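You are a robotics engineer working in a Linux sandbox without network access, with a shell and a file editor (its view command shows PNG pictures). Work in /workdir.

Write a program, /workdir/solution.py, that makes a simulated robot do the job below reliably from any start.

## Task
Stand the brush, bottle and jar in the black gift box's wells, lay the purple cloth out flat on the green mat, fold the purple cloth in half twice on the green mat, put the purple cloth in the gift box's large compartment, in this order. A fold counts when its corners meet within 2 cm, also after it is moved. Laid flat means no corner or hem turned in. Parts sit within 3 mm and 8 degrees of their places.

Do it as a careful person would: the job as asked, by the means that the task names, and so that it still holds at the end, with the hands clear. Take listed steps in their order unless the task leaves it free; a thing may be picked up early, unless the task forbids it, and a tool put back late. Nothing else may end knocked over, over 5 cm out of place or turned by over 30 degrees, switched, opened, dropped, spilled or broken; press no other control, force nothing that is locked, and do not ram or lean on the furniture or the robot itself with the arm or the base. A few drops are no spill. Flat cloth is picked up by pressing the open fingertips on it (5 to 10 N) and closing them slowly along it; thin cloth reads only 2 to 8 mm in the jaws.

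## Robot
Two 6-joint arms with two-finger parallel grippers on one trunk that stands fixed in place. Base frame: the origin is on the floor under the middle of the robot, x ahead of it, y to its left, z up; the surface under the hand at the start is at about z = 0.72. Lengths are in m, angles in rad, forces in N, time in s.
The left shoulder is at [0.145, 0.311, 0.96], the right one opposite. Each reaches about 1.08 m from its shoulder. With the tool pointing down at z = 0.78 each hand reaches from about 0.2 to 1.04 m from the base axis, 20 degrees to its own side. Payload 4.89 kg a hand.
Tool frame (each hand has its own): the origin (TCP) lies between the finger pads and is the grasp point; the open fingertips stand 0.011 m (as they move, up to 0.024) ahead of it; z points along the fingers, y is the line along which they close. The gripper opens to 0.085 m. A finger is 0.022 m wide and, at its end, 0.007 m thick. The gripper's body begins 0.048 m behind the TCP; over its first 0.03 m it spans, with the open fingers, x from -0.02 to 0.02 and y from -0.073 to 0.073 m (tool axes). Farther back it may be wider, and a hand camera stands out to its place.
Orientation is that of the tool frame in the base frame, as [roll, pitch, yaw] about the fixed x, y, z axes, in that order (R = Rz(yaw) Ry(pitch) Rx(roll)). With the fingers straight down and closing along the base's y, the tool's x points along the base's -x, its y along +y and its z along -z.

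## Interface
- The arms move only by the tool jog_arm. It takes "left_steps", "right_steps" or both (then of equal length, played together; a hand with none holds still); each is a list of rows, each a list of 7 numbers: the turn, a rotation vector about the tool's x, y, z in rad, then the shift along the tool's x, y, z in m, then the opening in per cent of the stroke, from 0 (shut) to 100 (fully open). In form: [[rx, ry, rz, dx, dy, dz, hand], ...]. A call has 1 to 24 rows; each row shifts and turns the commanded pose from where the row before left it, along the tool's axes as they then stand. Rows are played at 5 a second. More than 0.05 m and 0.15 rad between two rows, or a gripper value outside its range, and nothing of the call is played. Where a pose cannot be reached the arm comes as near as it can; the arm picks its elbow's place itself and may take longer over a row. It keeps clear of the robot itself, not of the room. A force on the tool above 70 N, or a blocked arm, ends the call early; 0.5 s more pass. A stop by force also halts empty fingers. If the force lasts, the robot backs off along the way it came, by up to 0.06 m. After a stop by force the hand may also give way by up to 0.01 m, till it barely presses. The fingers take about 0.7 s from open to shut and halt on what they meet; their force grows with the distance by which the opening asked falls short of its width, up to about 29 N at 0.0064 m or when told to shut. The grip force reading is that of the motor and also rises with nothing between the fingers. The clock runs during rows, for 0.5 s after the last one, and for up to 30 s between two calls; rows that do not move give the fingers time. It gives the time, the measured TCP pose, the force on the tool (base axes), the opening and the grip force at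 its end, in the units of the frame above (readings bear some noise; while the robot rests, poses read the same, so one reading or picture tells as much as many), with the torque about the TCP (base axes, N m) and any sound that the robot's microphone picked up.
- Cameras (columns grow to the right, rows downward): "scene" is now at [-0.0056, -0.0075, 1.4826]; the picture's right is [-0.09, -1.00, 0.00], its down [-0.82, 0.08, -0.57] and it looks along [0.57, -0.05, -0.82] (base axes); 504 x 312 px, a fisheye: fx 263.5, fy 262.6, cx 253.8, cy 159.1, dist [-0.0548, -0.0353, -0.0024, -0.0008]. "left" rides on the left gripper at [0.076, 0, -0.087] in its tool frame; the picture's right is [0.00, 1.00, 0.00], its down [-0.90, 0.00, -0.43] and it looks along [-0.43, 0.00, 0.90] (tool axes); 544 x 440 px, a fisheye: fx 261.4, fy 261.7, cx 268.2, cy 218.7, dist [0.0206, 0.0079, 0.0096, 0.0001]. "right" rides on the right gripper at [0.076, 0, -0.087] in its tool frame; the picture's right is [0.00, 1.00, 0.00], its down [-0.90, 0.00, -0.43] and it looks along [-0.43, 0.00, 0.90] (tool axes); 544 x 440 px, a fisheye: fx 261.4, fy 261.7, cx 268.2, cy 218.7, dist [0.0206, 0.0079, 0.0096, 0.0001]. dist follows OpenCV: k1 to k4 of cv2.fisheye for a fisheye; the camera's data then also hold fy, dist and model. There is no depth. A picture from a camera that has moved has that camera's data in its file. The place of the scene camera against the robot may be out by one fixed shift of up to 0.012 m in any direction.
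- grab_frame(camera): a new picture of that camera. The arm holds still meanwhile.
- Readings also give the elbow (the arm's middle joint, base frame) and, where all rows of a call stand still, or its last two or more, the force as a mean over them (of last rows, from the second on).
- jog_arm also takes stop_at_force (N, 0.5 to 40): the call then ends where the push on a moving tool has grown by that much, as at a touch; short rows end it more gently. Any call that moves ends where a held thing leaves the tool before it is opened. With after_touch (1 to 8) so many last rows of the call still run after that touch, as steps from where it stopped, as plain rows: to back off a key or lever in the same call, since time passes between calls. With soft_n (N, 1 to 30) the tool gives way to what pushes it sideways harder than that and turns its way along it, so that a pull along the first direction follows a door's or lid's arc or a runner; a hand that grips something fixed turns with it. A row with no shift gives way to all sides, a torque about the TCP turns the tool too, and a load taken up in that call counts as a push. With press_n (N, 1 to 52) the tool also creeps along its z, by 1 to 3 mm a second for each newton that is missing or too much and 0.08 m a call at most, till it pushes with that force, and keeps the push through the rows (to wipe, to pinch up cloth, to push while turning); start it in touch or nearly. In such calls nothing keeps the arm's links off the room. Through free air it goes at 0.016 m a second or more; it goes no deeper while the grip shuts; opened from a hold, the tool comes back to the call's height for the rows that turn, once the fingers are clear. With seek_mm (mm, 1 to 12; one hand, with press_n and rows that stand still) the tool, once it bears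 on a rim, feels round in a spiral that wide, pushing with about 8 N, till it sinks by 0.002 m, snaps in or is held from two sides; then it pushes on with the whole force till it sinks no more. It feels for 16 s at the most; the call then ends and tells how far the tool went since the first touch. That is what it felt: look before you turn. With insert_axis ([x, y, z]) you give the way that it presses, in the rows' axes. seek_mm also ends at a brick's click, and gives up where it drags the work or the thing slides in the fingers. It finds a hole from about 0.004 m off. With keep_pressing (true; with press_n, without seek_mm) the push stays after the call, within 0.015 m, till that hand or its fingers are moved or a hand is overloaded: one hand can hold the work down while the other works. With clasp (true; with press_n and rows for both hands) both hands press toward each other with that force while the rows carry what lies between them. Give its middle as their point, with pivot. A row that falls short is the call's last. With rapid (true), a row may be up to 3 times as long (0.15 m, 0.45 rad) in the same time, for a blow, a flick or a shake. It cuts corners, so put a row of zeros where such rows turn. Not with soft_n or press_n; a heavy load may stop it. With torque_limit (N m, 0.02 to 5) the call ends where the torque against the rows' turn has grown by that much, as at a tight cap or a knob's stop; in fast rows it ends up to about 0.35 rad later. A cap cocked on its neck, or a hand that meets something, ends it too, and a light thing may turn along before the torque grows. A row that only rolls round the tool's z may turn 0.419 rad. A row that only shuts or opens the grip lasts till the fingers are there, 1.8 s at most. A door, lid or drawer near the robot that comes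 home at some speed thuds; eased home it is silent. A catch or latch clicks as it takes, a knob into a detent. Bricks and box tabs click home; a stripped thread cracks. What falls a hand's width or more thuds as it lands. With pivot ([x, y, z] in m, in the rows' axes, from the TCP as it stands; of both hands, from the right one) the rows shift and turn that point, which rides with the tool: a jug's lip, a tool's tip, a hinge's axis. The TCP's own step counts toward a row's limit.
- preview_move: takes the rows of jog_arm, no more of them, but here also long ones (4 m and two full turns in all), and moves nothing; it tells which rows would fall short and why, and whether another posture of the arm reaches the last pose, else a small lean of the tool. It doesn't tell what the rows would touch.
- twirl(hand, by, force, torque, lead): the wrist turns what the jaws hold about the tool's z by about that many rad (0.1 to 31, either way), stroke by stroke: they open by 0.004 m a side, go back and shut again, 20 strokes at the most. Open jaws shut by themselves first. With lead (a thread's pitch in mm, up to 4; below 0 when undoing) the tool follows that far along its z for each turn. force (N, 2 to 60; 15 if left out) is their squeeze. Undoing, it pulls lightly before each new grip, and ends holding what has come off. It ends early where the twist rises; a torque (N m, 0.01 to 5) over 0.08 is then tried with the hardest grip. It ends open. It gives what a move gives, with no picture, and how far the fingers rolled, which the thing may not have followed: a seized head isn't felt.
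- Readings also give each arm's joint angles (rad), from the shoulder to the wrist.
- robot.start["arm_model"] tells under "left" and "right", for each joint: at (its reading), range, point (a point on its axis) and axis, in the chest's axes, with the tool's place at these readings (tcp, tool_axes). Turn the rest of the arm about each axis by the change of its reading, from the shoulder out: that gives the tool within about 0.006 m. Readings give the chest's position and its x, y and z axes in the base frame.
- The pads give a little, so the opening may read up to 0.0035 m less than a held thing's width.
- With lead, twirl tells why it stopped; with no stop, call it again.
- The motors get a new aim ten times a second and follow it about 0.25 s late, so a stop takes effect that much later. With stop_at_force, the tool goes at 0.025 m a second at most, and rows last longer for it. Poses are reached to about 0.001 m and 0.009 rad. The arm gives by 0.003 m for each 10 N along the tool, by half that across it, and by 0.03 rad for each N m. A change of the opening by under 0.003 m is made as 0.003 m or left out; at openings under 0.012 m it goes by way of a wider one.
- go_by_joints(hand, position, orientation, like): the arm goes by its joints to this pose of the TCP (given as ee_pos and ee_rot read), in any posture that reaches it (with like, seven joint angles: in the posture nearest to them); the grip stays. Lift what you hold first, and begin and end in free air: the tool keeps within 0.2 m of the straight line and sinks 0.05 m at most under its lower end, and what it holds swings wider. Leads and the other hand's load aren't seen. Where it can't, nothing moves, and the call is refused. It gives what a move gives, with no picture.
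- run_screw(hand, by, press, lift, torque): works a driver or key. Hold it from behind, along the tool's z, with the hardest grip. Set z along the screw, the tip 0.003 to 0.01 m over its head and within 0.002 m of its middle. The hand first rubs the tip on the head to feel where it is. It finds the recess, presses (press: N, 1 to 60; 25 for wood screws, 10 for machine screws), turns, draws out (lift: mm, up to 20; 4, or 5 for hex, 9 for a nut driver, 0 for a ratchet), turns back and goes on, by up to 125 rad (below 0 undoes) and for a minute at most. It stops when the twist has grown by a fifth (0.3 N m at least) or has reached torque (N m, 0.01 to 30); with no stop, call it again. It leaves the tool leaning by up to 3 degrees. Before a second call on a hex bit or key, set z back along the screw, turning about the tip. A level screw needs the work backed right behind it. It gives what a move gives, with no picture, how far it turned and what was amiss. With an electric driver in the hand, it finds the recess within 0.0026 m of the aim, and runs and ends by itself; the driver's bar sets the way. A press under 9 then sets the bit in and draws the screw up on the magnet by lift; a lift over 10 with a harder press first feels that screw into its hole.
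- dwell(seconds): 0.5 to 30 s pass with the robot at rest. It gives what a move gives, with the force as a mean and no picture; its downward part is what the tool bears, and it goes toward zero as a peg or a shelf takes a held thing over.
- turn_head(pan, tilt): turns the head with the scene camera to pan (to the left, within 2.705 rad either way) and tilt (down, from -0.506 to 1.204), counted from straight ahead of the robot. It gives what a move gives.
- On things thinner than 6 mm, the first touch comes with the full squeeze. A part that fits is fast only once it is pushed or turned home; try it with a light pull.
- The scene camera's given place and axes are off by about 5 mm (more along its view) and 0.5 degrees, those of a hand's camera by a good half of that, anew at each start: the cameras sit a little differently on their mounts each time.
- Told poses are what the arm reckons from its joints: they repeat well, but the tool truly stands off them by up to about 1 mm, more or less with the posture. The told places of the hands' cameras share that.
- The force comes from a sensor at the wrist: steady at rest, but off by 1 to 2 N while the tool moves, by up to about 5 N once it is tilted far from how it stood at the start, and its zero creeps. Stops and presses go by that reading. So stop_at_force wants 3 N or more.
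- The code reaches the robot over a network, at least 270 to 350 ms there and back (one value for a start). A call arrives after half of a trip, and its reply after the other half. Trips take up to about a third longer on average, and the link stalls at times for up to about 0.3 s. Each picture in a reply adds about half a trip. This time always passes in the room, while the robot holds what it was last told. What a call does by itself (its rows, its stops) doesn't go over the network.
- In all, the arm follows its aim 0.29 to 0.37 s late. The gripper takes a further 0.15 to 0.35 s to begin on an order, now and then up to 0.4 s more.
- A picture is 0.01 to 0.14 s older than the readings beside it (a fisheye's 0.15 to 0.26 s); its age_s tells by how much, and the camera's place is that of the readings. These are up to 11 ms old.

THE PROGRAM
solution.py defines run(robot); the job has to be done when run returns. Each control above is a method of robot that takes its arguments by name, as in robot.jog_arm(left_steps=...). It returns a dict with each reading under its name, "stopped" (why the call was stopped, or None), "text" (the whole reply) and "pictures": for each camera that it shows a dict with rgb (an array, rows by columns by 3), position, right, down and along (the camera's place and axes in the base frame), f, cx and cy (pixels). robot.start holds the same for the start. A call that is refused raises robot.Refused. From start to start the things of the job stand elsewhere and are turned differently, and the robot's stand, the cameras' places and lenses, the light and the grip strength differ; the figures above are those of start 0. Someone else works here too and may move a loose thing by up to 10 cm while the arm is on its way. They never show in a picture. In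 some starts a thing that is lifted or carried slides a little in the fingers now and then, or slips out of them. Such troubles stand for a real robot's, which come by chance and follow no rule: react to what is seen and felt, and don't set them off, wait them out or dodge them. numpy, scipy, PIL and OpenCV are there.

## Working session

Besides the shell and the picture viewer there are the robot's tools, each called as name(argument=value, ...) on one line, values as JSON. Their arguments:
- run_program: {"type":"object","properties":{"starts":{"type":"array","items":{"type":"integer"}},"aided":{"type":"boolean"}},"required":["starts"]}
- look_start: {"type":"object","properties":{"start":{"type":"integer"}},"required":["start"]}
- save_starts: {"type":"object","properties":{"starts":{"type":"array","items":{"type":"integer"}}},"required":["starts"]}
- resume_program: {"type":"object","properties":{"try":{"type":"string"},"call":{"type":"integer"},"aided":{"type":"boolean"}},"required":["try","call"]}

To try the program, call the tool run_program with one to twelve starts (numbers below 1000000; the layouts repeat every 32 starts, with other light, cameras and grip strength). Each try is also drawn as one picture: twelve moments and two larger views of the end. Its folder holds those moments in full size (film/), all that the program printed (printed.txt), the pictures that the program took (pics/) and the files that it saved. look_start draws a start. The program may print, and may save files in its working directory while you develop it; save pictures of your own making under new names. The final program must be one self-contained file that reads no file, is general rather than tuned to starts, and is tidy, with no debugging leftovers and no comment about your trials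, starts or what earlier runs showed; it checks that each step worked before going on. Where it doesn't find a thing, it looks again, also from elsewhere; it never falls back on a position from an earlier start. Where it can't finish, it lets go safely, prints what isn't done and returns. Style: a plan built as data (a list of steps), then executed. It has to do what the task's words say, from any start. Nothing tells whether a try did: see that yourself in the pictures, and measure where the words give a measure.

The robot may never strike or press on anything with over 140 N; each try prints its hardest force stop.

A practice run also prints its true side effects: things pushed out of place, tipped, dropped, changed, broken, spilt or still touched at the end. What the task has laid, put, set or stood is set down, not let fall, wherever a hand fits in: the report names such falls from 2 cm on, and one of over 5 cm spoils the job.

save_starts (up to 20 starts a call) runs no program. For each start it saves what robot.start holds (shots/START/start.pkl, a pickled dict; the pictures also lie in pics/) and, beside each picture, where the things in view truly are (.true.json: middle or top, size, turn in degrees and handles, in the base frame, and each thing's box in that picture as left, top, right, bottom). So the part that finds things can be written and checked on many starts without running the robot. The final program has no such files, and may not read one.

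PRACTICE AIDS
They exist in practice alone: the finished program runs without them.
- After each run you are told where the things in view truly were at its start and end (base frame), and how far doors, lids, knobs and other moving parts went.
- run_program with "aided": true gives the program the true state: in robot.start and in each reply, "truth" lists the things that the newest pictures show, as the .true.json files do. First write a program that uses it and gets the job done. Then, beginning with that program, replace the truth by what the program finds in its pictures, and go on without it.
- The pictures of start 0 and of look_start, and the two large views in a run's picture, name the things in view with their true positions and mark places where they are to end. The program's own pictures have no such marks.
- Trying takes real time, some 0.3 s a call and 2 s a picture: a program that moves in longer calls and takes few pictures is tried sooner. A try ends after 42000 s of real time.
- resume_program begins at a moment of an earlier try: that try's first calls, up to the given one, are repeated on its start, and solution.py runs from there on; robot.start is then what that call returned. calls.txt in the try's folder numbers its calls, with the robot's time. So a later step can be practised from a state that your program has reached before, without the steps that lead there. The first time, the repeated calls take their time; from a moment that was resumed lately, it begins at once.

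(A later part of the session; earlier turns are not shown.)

```bash
cd /workdir && cat dev/pinch.py
```

```text
# ---------------------------------------------------------------- hands on the cloth

# The fingers are set down round `place`, `opening` apart along `inward`, and meet `shift` further that way.
# They may be turned off that line by up to `swing`.
Pinch = namedtuple("Pinch", "place inward opening shift swing", defaults=[0.0, 0.0])


def pinch_at(edge, inward, margin, opening, swing=0.7):
    """A pinch whose outer finger starts `margin` inside the cloth's edge, while the inner one stands still."""
    return Pinch(edge + (margin + opening / 2) * inward, inward, opening, opening / 2, swing)


def trailing(hang, run):
    """A path of (way still to go, height) that sweeps the hem of hanging cloth along for `run`, and lays it out."""
    return [(hang + run + 0.02, hang + 0.03), (hang + run, hang - 0.008),
            (0.9 * hang + 0.25 * run, 0.9 * hang - 0.008), (0.45 * hang, 0.42 * hang)]


class Pincher:
    """Looks at the cloth, pinches it up, carries it and lets it go."""

    def __init__(self, room):
        self.room, self.arms = room, room.arms
        self.seen_at = None

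    def holds(self, hand):
        return self.arms.grip[hand] == 0 and self.arms.opening(hand) > 0.001 and self.arms.squeeze(hand) > 3

    def holding(self):
        return [hand for hand in HANDS if self.holds(hand)]

    def fingertips(self, hand):
        return self.arms.frame(hand)(UP * fingertip(self.arms.opening(hand)))

    def watch(self, hand, xy, height=0.33, turns=(0.0,), z=TABLE + 0.002):
        """The cloth's outline as one hand's camera shows it from above xy, or None."""
        room, arms, views = self.room, self.arms, []
        for turn in sorted(turns, reverse=bool(arms.pose(hand)[3] > arms.azimuth(hand, xy))):
            yaw = arms.azimuth(hand, xy) + turn
            over = pose(xy + heading(yaw) * (0.066 - 0.12 * height), TABLE + height, yaw)
            room.bring({hand: over}, STROKE, staying=self.holding())
            views.append(arms.look(hand))
        return cloth_outline(views, xy, z=z)

    def find(self, height=0.33, **how):
        """The whole outline of the cloth, which lies free; looked for ever further afield."""
        room, xy = self.room, self.seen_at
        elsewhere = [room.spot(room.middle + out, along) for along in (-0.3, 0.05, 0.4) for out in (0.1, -0.12)]
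        if xy is None:
            outline = cloth_outline(room.head_views(), room.mat, 0.8, 0.004)
            xy = elsewhere.pop(0) if outline is None else outline.centre
        for _ in range(10):
            outline = self.watch(room.handiest(xy), xy, height, **how)
            if outline is not None and not outline.cut_off:
                self.seen_at = outline.centre
                return outline
            if outline is not None:
                xy, height = outline.centre, min(height + 0.05, 0.45)
            elif elsewhere:
                xy, height = elsewhere.pop(0), 0.38
        self.seen_at = None
        raise Trouble("the purple cloth is not in sight")

    def tips_at(self, xy, height, yaw, lean, opening):
        """The pose with the fingertips over xy, the lowest of them `height` above the table."""
        axes = frame_of(pose(xy, 0, yaw, lean)).axes
        rise = np.abs(axes[2, :2]) @ (0.011, opening / 2 + 0.007)
        place = at_height(xy, TABLE + height + rise) - axes[:, 2] * fingertip(opening)
        return pose(place, place[2], yaw, lean)

    def lean_for(self, hand, xy, height, opening=0.0, least=(0.0, 0.0)):
        """How the hand must lean, from `least` on outward, to have its fingertips there."""
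        leans = least + np.arange(0, 0.9 + 2 * min(height, 0.15), 0.02)[:, None] * unit(xy - self.arms.shoulder[hand][:2])
        return next((lean for lean in leans if self.arms.stretch(hand, self.tips_at(xy, height, 0.0, lean, opening)) <= 0), leans[-1])

    def reaching(self, hand, xy, height, yaw, lean=(0.0, 0.0), opening=0.0):
        """The same, leaning as the arm needs it, and higher where the gripper would meet something."""
        obstacles = self.room.obstacles()
        for extra in np.arange(0, 0.1, 0.004):
            q = self.tips_at(xy, height + extra, yaw, self.lean_for(hand, xy, height + extra, opening, lean), opening)
            if self.arms.clear_of(hand, q, opening, obstacles) > -0.003:
                break
        return q

    def awkward(self, poses):
        """How ill it suits the arms to have the hands at these poses."""
        arms, obstacles = self.arms, self.room.obstacles()
        reached = {hand: arms.within_reach(hand, q) for hand, q in poses.items()}
        cost = 20 * max(0.045 - arms.apart(reached), 0) if len(poses) > 1 else 0.0
        for hand, q in reached.items():
            cost += 2 * length(q[4:]) ** 2 + 40 * length(q[:2] - poses[hand][:2]) + 5 * max(arms.twist(hand, poses[hand]) - 2.6, 0) \
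                + 8 * max(arms.cramp(hand, q) + 0.02, 0) + 8 * max(0.3 - q[0], 0) + 80 * max(0.01 - arms.clear_of(hand, q, 0.04, obstacles), 0)
        return cost

    def pinch_poses(self, hand, pinch, turn, least):
        """The ways to set both fingertips down for a pinch that is to be turned later, each with its cost."""
        arms, obstacles, xy = self.arms, self.room.obstacles(), pinch.place
        swings = [swing for swing in (0.0, -0.2, 0.2, -0.4, 0.4, -0.7, 0.7) if abs(swing) <= pinch.swing]
        for swing, side in itertools.product(swings, (-1, 1)):
            yaw = arms.unwound(hand, pose(xy, TABLE, bearing(pinch.inward) + swing + side * np.pi / 2))[3]
            way = heading(yaw) * np.sign(heading(yaw) @ (xy - arms.shoulder[hand][:2]))
            way *= -1 if arms.cramp(hand, pose(xy, TABLE + 0.02)) > 0 else 1
            for lean in way * (way @ least + np.arange(0, 0.9, 0.04)[:, None]):
                q = self.tips_at(xy, self.room.floor(xy), yaw, lean, pinch.opening)
                if arms.stretch(hand, shifted(q, z=0.015)) <= -0.004 and arms.cramp(hand, q) <= 0:
                    free = arms.clear_of(hand, q, pinch.opening, obstacles)
                    twist = max(arms.twist(hand, q), arms.twist(hand, shifted(q, yaw=turn)))
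                    if free > 0.004 and twist < arms.ROLL - 0.1:
                        yield 2 * abs(swing) + length(lean) + 0.15 * twist + 50 * max(0.01 - free, 0), q
                    break

    def gap_after(self, pinches, poses):
        """The room between the arms once these pinches are made, and lifted a little."""
        arms, holders = self.arms, {hand: self.arms.pose(hand) for hand in self.holding()}
        if len({**holders, **poses}) < 2:
            return np.inf
        return min(arms.apart({**holders, **{hand: arms.within_reach(hand, shifted(q, pinches[hand].shift * pinches[hand].inward, z))
                                             for hand, q in poses.items()}}) for z in (0.0, 0.12))

    def best_poses(self, pinches, turn=0.0):
        """How awkward the pinches are at the least, and the poses for them; None if they cannot be made.

        Hands that come close lean their wrists apart.
        """
        middle, best = np.mean([pinch.place for pinch in pinches.values()], 0), (np.inf, None)
        for lean in (0.0, 0.15, 0.3)[:2 * len(pinches) - 1]:
            choices = itertools.product(*(self.pinch_poses(hand, pinch, turn, lean * unit(middle - pinch.place)) for hand, pinch in pinches.items()))
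            for cost, poses in sorted(((sum(costs), dict(zip(pinches, poses))) for costs, poses in (zip(*each) for each in choices)),
                                      key=lambda each: each[0])[:40]:
                if cost < best[0]:
                    gap = self.gap_after(pinches, poses)
                    cost += 20 * max(0.03 - gap, 0)
                    if gap > -0.005 and cost < best[0]:
                        best = (cost, poses)
            if best[0] < 0.9 and self.gap_after(pinches, best[1]) > 0.03:
                break
        return best

    def easiest(self, pinches):
        """The pinches shared out among the hands in the least awkward way."""
        shares = [dict(zip(hands, pinches)) for hands in (HANDS, HANDS[::-1])]
        return min(shares, key=lambda share: self.best_poses(share)[0])

    def still_there(self, hand, outline, xy):
        """Whether the hand's camera shows the cloth round xy where the outline has it."""
        view, chart = self.arms.look(hand), Chart(xy, 0.07, 0.005, TABLE + 0.003)
        depth = outline.depth(chart.points[..., :2].reshape(-1, 2)).reshape(chart.size, -1)
        telling = view.shows(chart.points) & (np.abs(depth) > 0.007)
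        wrong = ((view.sample(purpleness(view), chart.points) > 0) != (depth > 0))[telling]
        wrong.sum() > 3 and DBG.log("     still there", wrong.sum(), telling.sum())  # dbg
        return wrong.sum() <= 0.05 * telling.sum() + 3

    def approach(self, poses, openings, outline=None):
        """Bring the fingertips to just above their places; given an outline, see that the cloth has not been moved."""
        self.room.bring({hand: shifted(q, z=0.07) for hand, q in poses.items()}, STROKE, staying=self.holding())
        if outline and not all(self.still_there(hand, outline, q[:2]) for hand, q in poses.items()):
            raise Trouble("the purple cloth has been moved")
        self.arms.move({hand: [shifted(q, z=0.035), shifted(q, z=0.016)] for hand, q in poses.items()}, openings, rest=2)

    def touch_down(self, hands, force=4):
        """Lower the hands till one of them bears."""
        self.arms.move({hand: [shifted(self.arms.pose(hand), z=-0.035)] for hand in hands}, step=0.008, stop_at_force=force)

    def stroking(self, hand, inward, gaps, shift):
        """Rows that set the fingers to these gaps along the table, and move the hand inward by `shift` of each change."""
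        q, line = self.arms.pose(hand), unit(self.arms.frame(hand).axes[:2, 1])
        line *= np.sign(line @ inward)
        return [(shifted(q, line * shift * (gaps[0] - gap), fingertip(gap) - fingertip(gaps[0])), gap) for gap in gaps]

    def nip(self, pinches, press):
        """Press the open fingertips on the cloth, close them along it and lift; returns the hands that missed."""
        arms = self.arms
        self.touch_down(pinches)
        shares = np.concatenate([np.ones(4), np.linspace(1, 0, 9), np.zeros(3)])
        for _ in range(2):
            if not arms.play({hand: self.stroking(hand, pinch.inward, shares * min(arms.opening(hand), pinch.opening), pinch.shift / pinch.opening)
                              for hand, pinch in pinches.items()}, press_n=press):
                break
        DBG.log("     press", [(hand, np.round(arms.readings[hand + "_force"], 1), round(self.fingertips(hand)[2] - TABLE, 4)) for hand in pinches])  # dbg
        with contextlib.suppress(Slip):
            arms.move({hand: [shifted(arms.pose(hand), z=0.015)] for hand in pinches}, step=0.008, rest=1)
        DBG.log("     nip", [(hand, arms.pose(hand)[3:].round(2), arms.opening(hand), self.holds(hand)) for hand in pinches])  # dbg
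        return [hand for hand in pinches if not self.holds(hand) or arms.opening(hand) < 0.0014]

    def pinch(self, pinches, outline=None, turn=0.0, again=True):
        """Take hold of the cloth; with `again`, a hand that misses has a second and wider try."""
        arms, poses = self.arms, self.best_poses(pinches, turn)[1]
        if poses is None:
            raise Trouble("there is no room to pinch the purple cloth")
        self.approach(poses, {hand: pinches[hand].opening for hand in poses}, outline)
        missed = self.nip(pinches, 7)
        if missed and again:
            wider = {hand: pinches[hand]._replace(opening=pinches[hand].opening + 0.012, shift=pinches[hand].shift * 1.25) for hand in missed}
            arms.set_grips({hand: wider[hand].opening for hand in missed})
            arms.move({hand: [shifted(poses[hand], pinch.shift / 4 * pinch.inward, 0.016)] for hand, pinch in wider.items()}, rest=1)
            missed = self.nip(wider, 9)
        elif missed:
            self.unpinch({hand: pinch.inward for hand, pinch in pinches.items()}, 0.055, 0.0)
        if missed:
            raise Trouble("the fingers missed the purple cloth")

    def carry(self, legs, **options):
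        """Take the hands through legs of {hand: pose}, and see that they still hold the cloth."""
        self.arms.move({hand: [leg[hand] for leg in legs] for hand in legs[0]}, **options)
        if not all(self.holds(hand) for hand in legs[0]):
            raise Slip("the purple cloth slipped from the fingers")

    def legs(self, ends, turns, lead, path, opening=0.0):
        """The poses along a path of (way still to go, height) to `ends`, with each hand's yaw and lean as in `turns`."""
        return [{hand: self.reaching(hand, end - lead * back, height, turns[hand][0], turns[hand][1:], opening)
                 for hand, end in ends.items()} for back, height in path]

    def draw_out(self, legs):
        self.carry(legs[:1], rest=2)
        self.carry(legs[1:], step=0.025)

    def shake(self, hands):
        arms, swing = self.arms, 0.09 * self.room.out
        arms.play({hand: [(arms.within_reach(hand, shifted(arms.pose(hand), -swing * k)), 0.0) for k in (1, 0, 1, 0, 0)]
                   for hand in hands}, rapid=True)

    def let_go(self, hands, opening=0.045, ahead=(0.0, 0.0), rise=0.0):
        arms = self.arms
        arms.play({hand: [(arms.within_reach(hand, shifted(arms.pose(hand), np.multiply(ahead, share), rise * share)), opening)
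                          for share in (0.0, 0.0, 0.25, 0.5, 0.75, 1.0)] for hand in hands})
        arms.move({hand: [shifted(arms.pose(hand), z=0.05)] for hand in hands})

    def unpinch(self, inwards, opening, shift, press=4):
        """Press the fingertips down and open them, the hand moving outward by `shift` of that, which smooths a ridge."""
        arms = self.arms
        self.touch_down(inwards, 3)
        gaps = np.concatenate([[0.0], np.linspace(0.012, opening, 7), [opening]])
        rows = {hand: self.stroking(hand, inward, gaps, shift) for hand, inward in inwards.items()}
        arms.play({hand: [(rows[hand][0][0], arms.grip[hand])] * 2 + rows[hand][1:] for hand in rows}, press_n=press)
        DBG.log("     unpinch", [(hand, np.round(arms.readings[hand + "_force"], 1), round(self.fingertips(hand)[2] - TABLE, 4)) for hand in inwards])  # dbg
        with contextlib.suppress(Slip):
            arms.move({hand: [shifted(arms.pose(hand), z=0.015)] for hand in inwards})
        arms.move({hand: [shifted(arms.pose(hand), z=0.035)] for hand in inwards})
```

```bash
cd /workdir && cat dev/cloth.py
```

```text
# ---------------------------------------------------------------- laying the cloth out flat

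class Spreader:
    """Works the cloth from a heap to lying flat on the mat.

    The corner that trails when the cloth is drawn over the table comes to lie free; taken with the next
    corner along its hem, it lets the cloth hang open.
    """

    def __init__(self, hands):
        self.hands, self.room, self.arms = hands, hands.room, hands.arms
        self.drawn = None        # the way the cloth was last drawn over the table

    def mat_spot(self):
        """Where on the mat the cloth's middle is to lie: clear of the box, and handy for both arms."""
        room, obstacles, lane = self.room, self.room.obstacles(), np.array([np.sign(self.room.middle) * 0.07, 0.0])

        def cost(offset):
            centre = room.spot(*offset)
            lean = max(length(self.hands.lean_for(hand, centre + 0.125 * (room.out + side * room.left), 0.006))
                       for hand, side in zip(HANDS, (1, -1)))
            cramp = max(self.arms.cramp(hand, pose(centre + 0.125 * (side * room.left - room.out), TABLE + 0.03)) for hand, side in zip(HANDS, (1, -1)))
            margins = np.append(MAT / 2 - np.abs(offset) - SIDE / 2, free_from(obstacles, room.spot(*offset + lane), room.out, np.abs(lane) + SIDE / 2) - 0.015)
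            return 1.5 * lean ** 2 + 3 * max(cramp, 0) + 12 * np.maximum(0.03 - margins, 0).sum() + length(centre - room.HANDY * room.out)
        return room.spot(*min(itertools.product(np.linspace(-0.055, 0.055, 9), np.linspace(-0.06, 0.06, 13)), key=cost))

    def work_spot(self):
        """The middle of a free stretch of table, handy for both arms."""
        room, obstacles = self.room, self.room.obstacles()

        def cost(offset):
            centre = room.spot(*offset)
            nearest = centre[0] - 0.165 * abs(room.out[0]) - 0.15 * abs(room.left[0])
            strain = max(self.arms.stretch(hand, pose(centre + 0.15 * room.out, TABLE + 0.03)) for hand in HANDS)
            cramp = max(self.arms.cramp(hand, pose(centre - 0.16 * room.out, TABLE + 0.03)) for hand in HANDS)
            return 2.5 * max(cramp + 0.03, 0) + 30 * max(0.035 - free_from(obstacles, centre, room.out, (0.19, 0.22)), 0) + 15 * max(0.33 - nearest, 0) \
                + 3 * max(strain + 0.02, 0) + length(centre - (0.5, 0.0))
        outs = np.sign(room.middle) * np.linspace(0.0, 0.36, 25)
        return room.spot(*min(itertools.product(outs, np.linspace(-0.2, 0.2, 21)), key=cost))

    def turn_abreast(self, left, right):
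        """The turn that brings hands at these two places side by side."""
        return wrap(bearing(self.room.left) - bearing(left[:2] - right[:2]))

    def beside(self, xy, span, turn=0.0):
        return {hand: xy + side * span / 2 * heading(bearing(self.room.left) + turn) for hand, side in zip(HANDS, (1, -1))}

    def abreast(self, xy, span, height, turns):
        """Both hands side by side over xy."""
        return self.hands.legs(self.beside(xy, span), turns, self.room.out, [(0.0, height)])[0]

    def stretch(self, xy, height):
        """Lift the cloth with both hands and draw it just taut; returns the hands' distance and how they are turned."""
        arms, hands = self.arms, self.hands
        left, right = map(hands.fingertips, HANDS)
        turn, span, legs = self.turn_abreast(left, right), max(length(left - right) - 0.005, 0.11), []
        for share in np.linspace(0, 1, 2 + int(abs(turn) / 0.6)):
            turns = {hand: np.append(arms.pose(hand)[3] + share * turn, arms.pose(hand)[4:] * (1 - share ** 2)) for hand in HANDS}
            ends = self.beside((left + right)[:2] / 2, span, (share - 1) * turn)
            legs += hands.legs(ends, turns, self.room.out, [(0.0, 0.1 + 0.05 * share)])
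        hands.carry(legs + [self.abreast(xy, span, height, turns)])
        free = OTHER[self.room.box_hand]
        hands.carry([{free: self.abreast(xy, min(span + 0.3, 0.86 - span), height, turns)[free]}], step=0.006, stop_at_force=3.5)
        taut = length(hands.fingertips("left") - hands.fingertips("right"))
        DBG.log("     span", round(span, 3), round(taut, 3)); DBG.held("taut", arms, HANDS, self.room.out)  # dbg
        return taut, turns

    def set_down(self, finish, span, turns, lead, run):
        """Draw the stretched cloth out up to `finish`, and smooth out the corners that were held."""
        hands, ends = self.hands, self.beside(finish, span)
        inwards = {hand: -unit(lead + side * self.room.left) for hand, side in zip(HANDS, (1, -1))}
        back = {hand: ends[hand] + 0.012 * inwards[hand] for hand in HANDS}
        hands.draw_out(hands.legs(ends, turns, lead, trailing(0.25, run) + [(0.025, 0.045), (0.0, 0.032)])
                       + hands.legs(back, turns, lead, [(0.0, 0.01)], 0.06))
        hands.unpinch(inwards, 0.06, 0.6)
        self.drawn = lead

    def spread(self, lead):
        """Stretch the cloth between both hands, shake it and draw it out on the free table."""
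        hands, middle = self.hands, self.work_spot()
        hands.seen_at = middle + 0.03 * lead
        span, turns = self.stretch(middle, 0.38)
        hands.carry([self.abreast(middle, span - 0.01, 0.38, turns)])
        hands.shake(HANDS)
        self.set_down(middle + 0.15 * lead, span - 0.008, turns, lead, 0.05)

    def lay_on_mat(self, lead):
        """Stretch the cloth by the corners of a hem and draw it out on the mat, that hem ahead."""
        self.hands.seen_at = self.mat_spot()
        finish = self.hands.seen_at + lead * (SIDE / 2 - 0.04)
        span, turns = self.stretch(finish - lead * 0.33, 0.33)
        self.set_down(finish, span - 0.006, turns, lead, 0.12)

    def iron(self, outline):
        """Stroke outward the corner that is drawn in most; with the other corner of the near or far hem, if that can be done."""
        hands, worst = self.hands, outline.gaps.argmax()
        partner = max(((worst + 1) % 4, worst - 1), key=lambda i: abs((outline.corners[i] - outline.corners[worst]) @ self.room.left))
        strokes = [pinch_at(outline.corners[i], -outline.outward[i], -0.001, 0.07) for i in (worst, partner)]
        for count in (2, 1)[int(V["single"] and outline.gaps[partner] < 0.004 < outline.gaps[worst]):]:
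            share = hands.easiest(strokes[:count])
            cost, poses = hands.best_poses(share)
            if poses and (cost < 1.8 or count == 1):
                DBG.log("     iron", count, worst, round(cost, 2))  # dbg
                hands.approach({hand: q + pose(share[hand].inward * 0.029, 0.006, 0.0, -share[hand].inward * V["heel"])
                                for hand, q in poses.items()}, dict.fromkeys(poses, 0.012))
                hands.unpinch({hand: stroke.inward for hand, stroke in share.items()}, 0.07, 0.5)
                return True
        return False

    def slide(self, outline):
        """Press on the open cloth near both sides, and draw it to its place on the mat; False if that cannot be done."""
        room, hands, arms, goal = self.room, self.hands, self.arms, self.mat_spot()
        (right, left), (near, far) = outline.halving(room.left), outline.halving(room.out)
        ahead, turn = 0.38 * unit(goal - outline.middle) @ room.out, self.turn_abreast(left, right)
        starts = {hand: outline.middle + 0.8 * (side - outline.middle) + ahead * (far - near) for hand, side in zip(HANDS, (left, right))}
        ends = {hand: goal + turned(UP * turn)[:2, :2] @ (start - outline.middle) * 1.01 for hand, start in starts.items()}
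        yaws = {hand: arms.azimuth(hand, (starts[hand] + ends[hand]) / 2) for hand in HANDS}
        first, last = ({hand: hands.reaching(hand, places[hand], 0.001, yaws[hand] + by) for hand in HANDS}
                       for places, by in ((starts, 0.0), (ends, turn)))
        if abs(turn) > 0.4 or free_from(room.obstacles(), (goal + outline.middle) / 2, room.out, (SIDE / 2, SIDE / 2)) < 0.01 \
                or max(hands.awkward(first), hands.awkward(last)) > 1.5:
            return False
        DBG.log("     slide", goal - outline.middle, round(turn, 2), hands.awkward(first), hands.awkward(last))  # dbg
        hands.approach(first, dict.fromkeys(HANDS, 0.012), outline)
        hands.touch_down(HANDS, 3)
        hands.seen_at = goal
        arms.play({hand: [(arms.pose(hand), 0.012)] * 3 for hand in HANDS}, press_n=4)
        arms.move({hand: [shifted(last[hand], z=arms.place(hand)[2] - first[hand][2])] for hand in HANDS}, step=0.015, press_n=4)
        arms.move({hand: [shifted(arms.pose(hand), z=0.05)] for hand in HANDS})
        return True

    def trail(self, hand):
        """Let the cloth hang from one hand and draw it out on the free table, away from the box."""
        room, arms, hands, middle = self.room, self.arms, self.hands, self.work_spot()
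        middle += room.to_box * max(0.0, -0.12 - (middle - room.mat) @ room.to_box)
        yaw, hands.seen_at = arms.pose(hand)[3], middle - 0.05 * room.to_box

        def at(ahead, height):
            return {hand: hands.reaching(hand, middle - room.to_box * ahead, height, yaw)}
        room.bring({}, staying=[hand])
        hands.carry([{hand: arms.raised(hand, TABLE + 0.4)}, at(-0.05, 0.47)])
        hands.shake([hand])
        last = [at(0.13, 0.09), at(0.16, 0.016)] if hand == room.box_hand else [at(0.19, 0.04), at(0.26, 0.016)]
        hands.carry([at(-0.19, 0.39), at(-0.06, 0.28)] + last)

    def take_any(self, hands, pinches):
        """Make the first of the pinches that one of these hands can get at."""
        shares = [{hand: pinch} for hand in hands for pinch in pinches]
        self.hands.pinch(next((share for share in shares if self.hands.best_poses(share)[1]), shares[0]))

    def edge_pinch(self, outline, tip, toward):
        """A pinch along the very edge beside a tip, which takes only the outermost of several layers."""
        edge, way = outline.beside(tip.place, toward, 0.035)
        return Pinch(edge, way, 0.046, 0.0, 0.2)

    def take_up(self, outline, by_edge):
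        """Take a heap with one hand, at a tip or by the edge beside one."""
        room = self.room
        tips = sorted(outline.tips(), key=lambda tip: 0.05 * abs(tip.angle - 1.4) - length(tip.place - outline.centre)
                      + room.dice.uniform(0, 0.03) * by_edge)
        DBG.state("heap", room, outline, marks=[tips[0].place])  # dbg
        self.take_any([OTHER[room.box_hand], room.box_hand],
                      [self.edge_pinch(outline, tip, outline.centre + room.dice.normal(size=2)) if by_edge
                       else pinch_at(tip.place, tip.inward, 0.007, 0.048) for tip in tips])

    def open_out(self, hand):
        """Trail the cloth from the hand that holds it, take its far end with the other, and spread it."""
        hands = self.hands
        self.trail(hand)
        if hand == self.room.box_hand:
            return
        grip = hands.fingertips(hand)[:2]
        outline = hands.watch(OTHER[hand], grip + 0.3 * self.room.to_box, 0.28)
        if outline is None:
            raise Trouble("the purple cloth does not trail from the hand")
        tips = sorted(outline.tips(2.6), key=lambda tip: -length(tip.place - grip))
        shoulders = [tip for tip in tips if length(tip.place - tips[0].place) > 0.04
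                     and length(tip.place - grip) > 0.72 * length(tips[0].place - grip)]
        DBG.state("kite", self.room, outline, marks=[(shoulders + tips)[0].place])  # dbg
        self.take_any([OTHER[hand]], [pinch_at(tip.place, tip.inward, 0.007, 0.048) for tip in shoulders + tips])
        self.spread(self.room.out)

    def best_hem(self, outline, idle):
        """The pinches at the ends of the likeliest hem, their turn, the way to lead and the doubt; or None.

        The longer no headway has been made, the more the choice is left to chance.
        """
        room, best = self.room, (3.0, None)
        for doubt, ends in sorted(outline.hems(), key=lambda each: each[0])[:5]:
            behind = [0.0 if self.drawn is None else (outline.centre - end.place) @ self.drawn for end in ends]
            cost = doubt + 1.0 - (8 * max(behind) if self.drawn is not None and outline.share < 0.93 else 4 * outline.share - 2)
            cost += room.dice.uniform(-0.3, 0.3) * idle
            pinches = [self.edge_pinch(outline, end, other.place) if outline.share < 0.56 and idle and back == max(behind) > 0.05
                       else pinch_at(end.place, end.inward, 0.013, 0.044) for end, other, back in zip(ends, ends[::-1], behind)]
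            for lead, (left, right) in ((room.out, pinches[::-1]), (-room.out, pinches)):
                turn, held = self.turn_abreast(left.place, right.place), dict(left=left, right=right)
                if abs(turn) < 1.9 and cost < best[0]:
                    total = cost + 0.3 * (self.hands.best_poses(held, turn)[0] + abs(turn) + (not self.ends_on_mat(lead)))
                    if total < best[0]:
                        best = (total, (held, turn, lead, doubt))
        DBG.log("     best hem", round(best[0], 2), "idle", idle, best[1] and (round(best[1][1], 2), best[1][2], round(best[1][3], 2)))  # dbg
        return best[1]

    def ends_on_mat(self, lead):
        """Whether there is table enough before the mat to draw the cloth onto it that way."""
        return self.room.middle * (lead @ self.room.out) < 0

    def put_down(self):
        """Lower whatever the hands still hold of the cloth to the table, and let go."""
        arms, hands = self.arms, self.hands
        for _ in range(3):
            with contextlib.suppress(Trouble):
                high = [hand for hand in hands.holding() if arms.place(hand)[2] > TABLE + 0.07]
                if high:
                    arms.move({hand: [hands.reaching(hand, hands.fingertips(hand)[:2], 0.03, arms.pose(hand)[3])] for hand in high})
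                shut = [hand for hand in HANDS if arms.grip[hand] == 0]
                if shut:
                    hands.let_go(shut)
                return

    def lay_flat(self):
        """Returns the outline of the cloth as it lies flat on the mat."""
        arms, hands = self.arms, self.hands
        self.drawn, widest, idle, takes, touches, leeway = None, 0.0, 0, 0, 0, 0.005
        for _ in range(36):
            if DBG.now() > V["cap"]: raise SystemExit  # dbg
            try:
                if len(hands.holding()) == 1 and arms.place(hands.holding()[0])[2] > TABLE + 0.12:
                    arms.set_grips({OTHER[hands.holding()[0]]: STROKE})
                    self.open_out(hands.holding()[0])
                self.put_down()
                outline = hands.find()
                if outline.share > 0.93 and outline.flaw() < 0.027:
                    DBG.state("rough", self.room, outline, 0.18)  # dbg
                    placed = self.room.within_mat(outline.points) > 0.006
                    if placed and outline.flaw() < leeway:
                        return outline
                    touches, leeway = touches + 1, min(leeway + 0.0013 * placed, 0.011)
                    if touches <= 5 and (self.iron if placed else self.slide)(outline):
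                        continue
                idle = 0 if outline.share > min(widest + 0.04, 0.93) else idle + 1
                widest, touches = max(widest, outline.share), 0
                hem = self.best_hem(outline, idle) if idle < 3 + 2 * (outline.share > 0.75) and outline.share > 0.3 else None
                if hem is None:
                    self.take_up(outline, by_edge=takes % 2 == 1)
                    widest, takes = 0.0, takes + 1
                    self.open_out(hands.holding()[0])
                    continue
                pinches, turn, lead, doubt = hem
                DBG.state("hem", self.room, outline, marks=[each.place for each in pinches.values()])  # dbg
                hands.pinch(pinches, turn=turn)
                self.drawn = None
                (self.lay_on_mat if doubt < 1.0 and outline.share > 0.55 and self.ends_on_mat(lead) else self.spread)(lead)
            except Trouble as trouble:
                DBG.log("TROUBLE", trouble)  # dbg
                if isinstance(trouble, Stuck):
                    self.put_down()
                    self.room.park()
        raise Trouble("the purple cloth does not come flat")
```

```bash
cd /workdir && cat dev/fold.py && cat dev/e14.py && cat dev/dbg.py
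```

```text
# ---------------------------------------------------------------- folding and stowing the cloth

LAYS = dict(A=(0.03, 0.0, False, 0.025), B=(0.1, 0.0, False, 0.025), C=(0.1, 0.55, False, 0.025), D=(0.1, 0.0, True, 0.025), F=(0.1, 0.0, False, 0.049), G=(0.03, 0.55, False, 0.025))


class Folder:
    """Folds the flat cloth twice and puts it in the box.

    Lifted by the line of the fold, the cloth hangs doubled, and is laid down so.
    """

    HANG = 0.128             # how far the cloth hangs below the fingers that hold its fold
    RUN = 0.1                # how far its hems are drawn along as it is laid down

    def __init__(self, hands):
        self.hands, self.room, self.arms = hands, hands.room, hands.arms
        self.folds = []          # the sides of the cloth on which its folds lie

    def across(self, middle, line):
        """How awkward it is to pinch the cloth, folded once, at both ends of a line; allowing for it to lie a little further off."""
        pinches = [Pinch(middle + 0.012 * unit(middle) + side * 0.05 * line, leftward(line), 0.045) for side in (1, -1)]
        left, right = sorted(pinches, key=lambda pinch: -pinch.place @ leftward(unit(middle)))
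        return np.clip(self.hands.best_poses(dict(left=left, right=right))[0] - 0.65, 0, 9)

    def best_laying(self, poses, width, sequel):
        """How to turn the hanging cloth, the way to lead it and where its middle is to lie; `sequel` tells the cost for what follows."""
        room, hands, options = self.room, self.hands, []
        t0 = time.process_time()  # dbg
        between, obstacles = np.mean([q[:2] for q in poses.values()], 0), room.obstacles()
        spots = [room.spot(*offset) for offset in itertools.product(np.linspace(-0.12, 0.12, 9), repeat=2)]
        for turn, side in itertools.product(np.linspace(-np.pi / 2, np.pi / 2, 9), (1, -1)):
            spin = turned(UP * turn)[:2, :2]
            lead = side * spin @ leftward(unit(poses["left"][:2] - between))
            corners = np.array([a * SIDE / 4 * lead + b * width / 2 * leftward(lead) for a in (1, -1) for b in (1, -1)])
            for spot in spots:
                inside = room.within_mat(spot + corners)
                free = free_from(obstacles, spot - lead * self.RUN / 2, lead, (SIDE / 4 + 0.02 + self.RUN / 2, width / 2))
                if inside > 0.01:
                    options.append((25 * max(0.035 - inside, 0) + 40 * max(0.03 - free, 0) + 0.1 * abs(turn)
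                                    + 0.5 * length(spot - room.HANDY * room.out), turn, spin, lead, spot))
        best = (np.inf,)
        for cost, turn, spin, lead, spot in sorted(options, key=lambda each: each[0]):
            ends = {hand: pose(spot + lead * (self.HANG - SIDE / 4) + spin @ (q[:2] - between), q[2], q[3] + turn, spin @ q[4:])
                    for hand, q in poses.items()}
            extras = (lambda: sum(2 * max(self.arms.within_reach(hand, q)[4:] @ lead, 0) for hand, q in ends.items()),
                      lambda: hands.awkward(ends),
                      lambda: 0.5 * hands.awkward({hand: shifted(q, -lead * (self.HANG + self.RUN), self.HANG) for hand, q in ends.items()}),
                      lambda: sequel(spot, lead))
            for extra in extras:
                cost += extra() if cost < best[0] - 0.1 else 0.1
            if cost < best[0] - 0.1:
                best = (cost, ends, lead, spot)
        DBG.log("     laying", round(best[0], 2), "turn", round(best[1]["left"][3] - poses["left"][3], 2), "lead", best[2], "at", best[3], "cpu", round(time.process_time() - t0, 1))  # dbg
        return best[1:]

    def hem_reaches(self, hand):
        """How far the cloth is seen to reach to either side of the ridge that the hands hold."""
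        view, here = self.arms.look(hand), self.hands.fingertips(hand)[:2]
        inward, steps = unit(self.hands.fingertips(OTHER[hand])[:2] - here), np.arange(0.09, 0.175, 0.001)
        lines = here + np.arange(0, 0.045, 0.005)[:, None, None] * inward
        reaches = []
        for side in (1, -1):
            points = at_height(lines + side * steps[:, None] * leftward(inward), TABLE + 0.004)
            shown = view.shows(points)[:, 25:60].all(1)
            if shown.any():
                reaches.append(steps[0] + 0.001 * np.median((view.sample(purpleness(view), points) > 0).sum(1)[shown]))
        return reaches

    def take_fold(self, outline, ways, insets, opening, thickness, attempt):
        """Pinch up the line that halves the cloth, along the easiest of the ways; returns the hands' poses."""
        hands, options = self.hands, []
        for way in ways:
            first, second = outline.halving(way)
            line = unit(second - first)
            options.append(hands.easiest([Pinch(place, leftward(line), opening) for place in (first + insets[0] * line, second - insets[1] * line)]))
        pinches = min(options, key=lambda each: hands.best_poses(each)[0])
        DBG.log("     take fold", insets, opening, round(hands.best_poses(pinches)[0], 2))  # dbg
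        hands.pinch(pinches, outline, again=False)
        reaches = np.array([reach for hand in HANDS for reach in self.hem_reaches(hand)])
        DBG.rel("pinched", self.arms, HANDS, pinches["left"].inward, True); DBG.log("     reaches", (reaches * 1000).round())  # dbg
        if attempt < 3 and (reaches.min(initial=1) < 0.122 - 0.002 * attempt or min(map(self.arms.opening, HANDS)) < thickness):
            hands.unpinch({hand: pinch.inward for hand, pinch in pinches.items()}, opening + 0.012, 0.0)
            raise Trouble("the fingers did not catch the line of the fold")

    def lay_doubled(self, width, low, sequel):
        """Lift the cloth by the ridge that the hands hold, and lay it on the mat with that fold ahead."""
        arms, hands = self.arms, self.hands
        now = {hand: arms.pose(hand) for hand in HANDS}
        poses = {hand: pose(hands.fingertips(hand), TABLE + 0.028, q[3], unit(q[4:]) * min(length(q[4:]), 0.16)) for hand, q in now.items()}
        ends, lead, hands.seen_at = self.best_laying(poses, width, sequel)
        turn = ends["left"][3] - poses["left"][3]
        first = {hand: q[:2] - lead * (self.HANG + self.RUN + 0.02) for hand, q in ends.items()}
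        between, goal, legs = *(np.mean([q[:2] for q in each.values()], 0) for each in (poses, first)), []
        for share in np.linspace(0, 1, 2 + int(abs(turn) / 0.15)):
            spin = turned(UP * turn * share)[:2, :2]
            legs.append({hand: hands.reaching(hand, between + share * (goal - between) + spin @ (q[:2] - between), self.HANG + 0.045,
                                              q[3] + share * turn, spin @ q[4:]) for hand, q in poses.items()})
        hands.carry(legs, step=0.025, rest=2)
        DBG.rel("hanging", arms, HANDS, lead)  # dbg
        for name in V["lays"]:
            run, tilt, wipe, step = LAYS[name]
            h = self.HANG
            tilted = {hand: hands.reaching(hand, q[:2], low, q[3], q[4:] - lead * tilt) for hand, q in ends.items()}
            if tilt and any(length(q[4:]) > 0.68 or q[2] > TABLE + 0.034 for q in tilted.values()) or tilt and (hands.awkward(tilted) > 2.4 or arms.apart(tilted) < 0.014):
                tilt, name = 0.0, name + "0"
            path = [(h + run + 0.02, h + 0.025), (h + run, h - 0.006), (0.9 * h + 0.55 * run, 0.9 * h), (0.6 * h + 0.25 * run, 0.6 * h),
                    (0.045 + 0.1 * run, 0.028), (0.022, low + 0.002), (0.0, low)]
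            legs = [{hand: hands.reaching(hand, q[:2] - lead * back, height, q[3], q[4:] - lead * tilt * min(1, 1.3 * max(0, 1 - height / h)))
                     for hand, q in ends.items()} for back, height in path]
            hands.carry(legs[:1], rest=2)
            hands.carry(legs[1:], step=step)
            if wipe:
                hands.touch_down(HANDS, 3)
                arms.play({hand: [(shifted(arms.pose(hand), lead * by), 0.0) for by in (0, 0, 0.005, 0.01, 0.015)] for hand in HANDS}, press_n=2)
            DBG.rel("carried" + name, arms, HANDS, lead, True); DBG.log("       lean", [(arms.pose(hand)[4:] @ np.c_[lead, leftward(lead)]).round(2) for hand in HANDS], [round(hands.fingertips(hand)[2] - TABLE, 4) for hand in HANDS], [arms.readings[hand + "_force"][2] for hand in HANDS])  # dbg
            if name[0] != V["lays"][-1]:
                hands.carry([{hand: shifted(q, z=0.02) for hand, q in leg.items()} for leg in legs[3::-1]], step=0.04)
        if tilt:
            hands.let_go(HANDS, 0.016, 0.02 * lead, 0.022)
        else:
            hands.let_go(HANDS, 0.04, V["sweep"] * lead, 0.003)
        self.folds = [turned(UP * turn)[:2, :2] @ fold for fold in self.folds] + [lead]

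    def fold_once(self, attempt):
        room, hands = self.room, self.hands
        self.folds, outline = [], hands.find()
        DBG.state("flat", room, outline, 0.18)  # dbg
        ways = [unit(side) for side in np.diff(outline.corners[:3], axis=0)]
        self.take_fold(outline, ways, [0.02 + 0.018 * (attempt % 3)] * 2, V["open1"], 0.0015, attempt)
        self.lay_doubled(SIDE, 0.004, self.across)
        self.outline = hands.find(0.26, turns=(-1.2, 1.2))
        DBG.state("fold1", room, self.outline, 0.18); DBG.first = DBG.folded(1, self.folds[0])  # dbg

    def fold_again(self, attempt):
        room, hands = self.room, self.hands
        outline = hands.find(0.26, turns=(-1.2, 1.2)) if attempt else self.outline
        attempt and (DBG.state("refound", room, outline, 0.18), DBG.folded(1, self.folds[0]))  # dbg
        self.take_fold(outline, self.folds[:1], (V["inset2"], 0.02), V["open2"] + (0.0, 0.004, -0.003, 0.0)[attempt % 4], 0.0041, attempt)
        self.lay_doubled(SIDE / 2, 0.006, lambda spot, lead: hands.awkward({room.box_hand: pose(spot + 0.05 * lead, TABLE + 0.025, room.arms.azimuth(room.box_hand, spot))}))
        self.outline = hands.find(0.2, turns=(-1.2, 1.2), z=TABLE + 0.005)
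        DBG.state("fold2", room, self.outline, 0.13); DBG.folded(2, self.folds[1]); DBG.closeup("fold2", hands, self.outline.middle - 0.05 * sum(self.folds), 0.07)  # dbg

    def stow(self, attempt):
        room, arms, hands, outline = self.room, self.arms, self.hands, self.outline
        hand = min(HANDS, key=lambda hand: max(arms.stretch(hand, pose(xy, TABLE + 0.05)) for xy in (room.box.place, outline.middle)))
        attempt or room.find_box(hand)
        kind, margin, opening = V["stow"][attempt]
        edge = outline.halving(self.folds[1])[1]
        spine = unit(edge - outline.middle)
        if kind == "corner":
            edge = outline.points_out[(outline.outward @ sum(self.folds)).argmax()]
        way = unit(edge - outline.middle)
        pinch = pinch_at(edge, -way, margin, opening, 0.0)
        hands.pinch({hand: pinch._replace(shift=0.0) if kind == "middle" else pinch}, outline, again=False)
        DBG.log("stow pinch", V["stow"][attempt]); DBG.rel("pinched3", arms, [hand], way, True)  # dbg
        here, start = hands.fingertips(hand)[:2], arms.pose(hand)
        hang = 2 * length(edge - outline.middle) - margin - opening
        home, obstacles, options = room.box(COMPARTMENT), room.obstacles(), []
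        floor = home[2] - TABLE
        for quarter in range(4):
            turn = bearing(room.box.axes[:, 0]) + quarter * np.pi / 2 - bearing(spine)
            lead = heading(bearing(way) + turn)
            finish = home[:2] + turned(UP * turn)[:2, :2] @ (here - outline.middle) + lead * 0.007 * (kind != "middle")
            yaw = arms.unwound(hand, pose(finish, TABLE, start[3] + turn))[3]
            q = hands.reaching(hand, finish + lead * opening / 2, floor, yaw, opening=opening)
            behind = hands.reaching(hand, home[:2] - 0.13 * lead, 0.13, yaw)
            options.append((2 * length(q[4:]) + length(behind[4:]) + 0.2 * abs(yaw - start[3]) + 2 * max(arms.twist(hand, q) - 2.5, 0) + 3 * (lead @ room.box.axes[:2, 0] < -0.5)
                            + 100 * max(0.006 - clearance(q, opening, obstacles), 0), lead, finish, yaw, turn))
        _, lead, finish, yaw, turn = min(options, key=lambda each: each[0])
        rim = (finish - home[:2]) @ lead + (0.11 if kind == "corner" else 0.095)
        path = [(rim + 0.03, hang + 0.12), (rim + 0.03, hang + 0.025), (rim - 0.015, hang), (rim - 0.05, 0.75 * hang),
                (0.025, 0.038), (-0.006, 0.026), (0.0, 0.014)]
        if kind == "middle":
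            path = [(0.012, hang + 0.12), (0.012, hang + 0.025), (0.0, 0.04), (0.0, 0.016)]
        legs = hands.legs({hand: finish}, {hand: np.array([yaw, 0.0, 0.0])}, lead, [(back, floor + height) for back, height in path])
        lifted = hands.legs({hand: here - way * hang / 3 * (kind != "middle")}, {hand: start[3:]}, way, [(0.0, hang + room.floor(here)), (0.0, hang + 0.13)])
        hands.carry(lifted + legs[:1], step=0.025, rest=2)
        DBG.rel("hanging3", arms, [hand], lead, True)  # dbg
        hands.draw_out(legs[1:])
        DBG.rel("carried3", arms, [hand], lead, True)  # dbg
        hands.seen_at = home[:2]
        hands.unpinch({hand: -lead}, opening, 0.5 * (kind != "middle"), 3)
        self.folds = [turned(UP * turn)[:2, :2] @ fold for fold in self.folds]
        self.outline = outline = hands.find(0.22, turns=(-1.2, 1.2), z=home[2] + 0.005)
        DBG.log("off lead/left", ((outline.middle - home[:2]) @ np.c_[lead, leftward(lead)] * 1000).round()); DBG.state("stowed", room, outline, 0.13); DBG.folded(2, self.folds[1]); DBG.closeup("stowed", hands, home[:2], 0.12)  # dbg


ORDER = [0, 3, 4, 6, 9, 10, 16, 19, 20, 23, 25, 31]
K = ORDER.index(START) if START in ORDER else 0
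ST = [("spine", 0.004, 0.052), ("spine", 0.014, 0.05), ("middle", 0.047, 0.055), ("corner", 0.014, 0.055), ("spine", 0.002, 0.044)]


def variant(k):
    return dict(heel=[0.0, 0.012, 0.025][k % 3], single=k // 3 % 2, cap=560, open1=[0.039, 0.043][k // 2 % 2], open2=[0.043, 0.047][k % 2], inset2=[0.024, 0.03][k // 6 % 2],
                lays=["ABCD", "BCDA", "CDAB", "DABC", "FGDB", "GFBD"][k % 6], sweep=[0.02, 0.045][k // 3 % 2], stow=[ST[k % 4], ST[(k + 1 + k // 4) % 5]])


V = variant(K)


def run(robot):
    room = Workplace(robot); DBG.arms = room.arms; DBG.note(robot.start); hands = Pincher(room); S = Spreader(hands); F = Folder(hands)

    def tried(step, count):
        for k in range(count):
            try:
                return step(k)
            except Trouble as t:
                DBG.log('TROUBLE', t); S.put_down()
                if isinstance(t, Stuck): room.park()
        raise Trouble('gave up')
    tried(room.survey, 3); tried(room.calibrate, 3); tried(lambda k: room.find_box(room.box_hand), 2)
    for p in PARTS:
        t = DBG.truth.get(DBG.NAMES[p.name])
        if t: room.parts[p.name] = Frame(np.array(t['centre']) - UP * p.height / 2, turned(UP * np.radians(t['yaw'])))
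    DBG.log('PARTS DONE real', time.time() - DBG.t0)
    for k in range(K, K + 60, 5):
        V.update(variant(k)); DBG.log(V)
        try:
            S.lay_flat(); DBG.log('FLAT')
            tried(F.fold_once, 4)
            tried(F.fold_again, 4)
            F.stow(0)
            if DBG.now() < V['cap'] + 220: F.stow(1)
        except Trouble as t:
            DBG.log('TROUBLE', t); S.put_down()
        except SystemExit:
            S.put_down(); break
        except Exception:
            DBG.log(traceback.format_exc()); print('crash'); break
        if DBG.now() > V['cap'] - 150: break
    DBG.log('real', time.time() - DBG.t0)

import time, os, pickle, traceback
class _Dbg:
    def __init__(self):
        self.f = open('log.txt', 'w'); self.n = 0; self.arms = None; self.truth = {}; self.t0 = time.time(); self.views = 0
        os.makedirs('d', exist_ok=True)
    def now(self):
        return self.arms.readings['t'] if self.arms else 0
    def log(self, *a):
        with np.printoptions(precision=4, suppress=True, linewidth=200):
            print('%6.1f' % self.now(), *a, file=self.f, flush=True)
    def note(self, r):
        for t in r.get('truth') or []:
            self.truth[t['name']] = t
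    def saw(self, arms, cam, view):
        self.arms = arms; self.note(arms.readings); self.views += 1
        view.id = self.views; view.cam = cam; self.last = view
        pickle.dump(dict(view={k: v for k, v in view.__dict__.items()}, truth=dict(self.truth), readings={k: v for k, v in arms.readings.items() if k not in ('pictures', 'truth', 'text', 'arm_model')}), open('d/v%03d.pkl' % self.views, 'wb'))
    def corners(self):
        t = self.truth.get('purple cloth')
        return None if t is None else np.array(t['own_corners'])
    def cloth(self, tag):
        t = self.truth.get('purple cloth')
        if t:
            c = np.array(t['own_corners'])
            self.log(tag, 'TRUE open', t['lies_open'], 'top', t['top_z'], 'sides', np.linalg.norm(c - np.roll(c, -1, 0), axis=1).round(3), t['own_corners'], {k: v for k, v in t.items() if k not in ('name','centre','corners','own_corners','lies_open','top_z','box')})
    def pic(self, tag, view, centre, half=0.27, marks=(), outline=None, z=0.722, size=360):
        ch = Chart(centre, half, 2 * half / size, z)
        im = view.sample(view.rgb, ch.points).copy()
        P = lambda p: tuple(int(round(x)) for x in ch.cells(p[:2]))
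        if outline is not None:
            for p in outline[::3]: cv2.circle(im, P(p), 0, (255, 255, 255), -1)
        c = self.corners()
        if c is not None:
            for p in c: cv2.circle(im, P(p), 4, (255, 255, 0), 1)
        for p in marks: cv2.drawMarker(im, P(p), (255, 0, 0), cv2.MARKER_CROSS, 9, 1)
        im = np.ascontiguousarray(im.transpose(1, 0, 2)[::-1, ::-1])
        self.save(tag, im)
    def save(self, tag, im):
        self.n += 1
        cv2.imwrite('d/%03d_%s.png' % (self.n, tag), im[..., ::-1])
    NAMES = {'brush': 'velvet brush', 'bottle': 'cleaner bottle', 'jar': 'stylus gel jar'}
    def box(self, box, share):
        t = self.truth.get('black gift box')
        self.log('box', round(share, 2), t and ((box.place - t['centre'] + UP * 0.015) * 1000).round(1), t and round(np.degrees(wrap(bearing(box.axes[:, 0]) - np.radians(t['yaw']))), 1), 'tilt', round(np.degrees(box.tilt()), 1))
    def part(self, tag, part, frame, overlap):
        t = self.truth.get(self.NAMES[part.name])
        self.log(tag, part.name, round(overlap, 2), frame and t and ((frame(UP * part.height / 2) - t['centre']) * 1000).round(1), frame and round(np.degrees(frame.tilt())), t and t['tilt'])
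    def inhand(self, tag, fitter, part, hand, held):
        v = fitter.arms.look(hand); t = self.truth.get(self.NAMES[part.name]); tool = fitter.arms.frame(hand)
        want = tool * held.inverse(); f, o = part_closely(part, [v], want, (3, 1.5, 0.8)); m = UP * part.height / 2
        self.log('  inhand', tag, 'v', v.id, 'true', t and ((t['centre'] - want(m)) @ tool.axes * 1000).round(1), t and t['tilt'], 'seen', ((f(m) - want(m)) @ tool.axes * 1000).round(1), round(o, 2), 'open', fitter.arms.opening(hand))
        self.save(tag + part.name, v.rgb[100:380, 130:410])
    def seat(self, part):
        t, b = self.truth.get(self.NAMES[part.name]), self.truth.get('black gift box')
        if t and b:
            self.log('  TRUE seat', part.name, ((np.array(t['centre']) - b['centre'] + UP * (0.015 - part.height / 2)) @ turned(UP * np.radians(b['yaw'])) * 1000).round(1), 'tilt', t['tilt'], 'box', b['centre'], b['yaw'])
    def state(self, tag, room, outline=None, half=0.22, marks=()):
        """true corners in the table's frame (out, to_box, height), mm"""
        t = self.truth.get('purple cloth')
        if t:
            c = np.array(t['own_corners']); r = np.c_[(c[:, :2] - room.mat) @ room.out, (c[:, :2] - room.mat) @ room.to_box, c[:, 2] - TABLE]
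            self.log(tag, 'v', self.views, 'open', t['lies_open'], 'top', round((t['top_z'] - TABLE) * 1000), 'sides', (np.linalg.norm(c - np.roll(c, -1, 0), axis=1) * 1000).round().astype(int), 'dg', (np.linalg.norm(c[:2] - c[2:], axis=1) * 1000).round().astype(int), (r * 1000).round().astype(int).tolist())
        if outline is not None:
            self.log('     seen', round(outline.share, 2), (outline.sides * 1000).round().astype(int), 'gaps', (outline.gaps * 1000).round().astype(int), 'flaw', round(outline.flaw() * 1000, 1))
            self.pic(tag, self.last, outline.centre, half, marks, None)
    def held(self, tag, arms, hands, way, pic=False):
        """true corners against the fingertips (along way, leftward, up), mm"""
        self.truth.pop('purple cloth', None); v = arms.look(hands[0])
        if self.corners() is None: arms.look('scene')
        c = self.corners()
        if c is None: return
        for h in hands:
            d = c - arms.frame(h)(UP * 0.024); near = np.argsort(np.linalg.norm(d, axis=1))[:2 if len(hands) == 2 else 4]
            self.log('    ', tag, h, 'opening', arms.opening(h), (np.c_[d[near, :2] @ way, d[near, :2] @ leftward(way), d[near, 2]] * 1000).round().astype(int).tolist())
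        if pic: self.save(tag, v.rgb[60:400, 100:440])
    def rel(self, tag, arms, hands, way, pic=False):
        """all true corners against the middle of the fingertips (along way, leftward, up), mm"""
        self.truth.pop('purple cloth', None); v = arms.look(hands[0])
        if self.corners() is None: arms.look('scene')
        c = self.corners()
        if c is None: return
        d = c - np.mean([arms.frame(h)(UP * 0.024) for h in hands], 0)
        self.log('    ', tag, 'v', v.id, [arms.opening(h) for h in hands], (np.c_[d[:, :2] @ way, d[:, :2] @ leftward(way), d[:, 2]] * 1000).round().astype(int).tolist())
        if pic: self.save(tag, v.rgb[20:420, 40:504])
    first = 0.0; packet = False
    def closeup(self, tag, hands, xy, height):
        hands.watch(hands.room.handiest(xy), xy, height, (-1.3, 1.3)); self.log('     closeup', tag, 'v', self.views)
    def folded(self, times, way):
        c = self.corners()
        if c is None: return 0.0
        R = np.c_[way, leftward(way)]
        if times == 1:
            pairs = min(([(0, 1), (3, 2)], [(0, 3), (1, 2)]), key=lambda ps: sum(length(c[a] - c[b]) for a, b in ps))
            self.log('FOLDED1', [(round(length(c[a] - c[b]) * 1000), (np.append((c[a] - c[b])[:2] @ R, (c[a] - c[b])[2]) * 1000).round().astype(int).tolist()) for a, b in pairs])
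            return max(length(c[a] - c[b]) for a, b in pairs)
        else:
            self.log('FOLDED2', round(np.linalg.norm(c[:, None] - c, axis=2).max() * 1000), (np.c_[(c - c.mean(0))[:, :2] @ R, c[:, 2] - TABLE] * 1000).round().astype(int).tolist())
DBG = _Dbg()
START = int(os.getcwd().split('start')[-1]) if 'start' in os.getcwd() else 0
```

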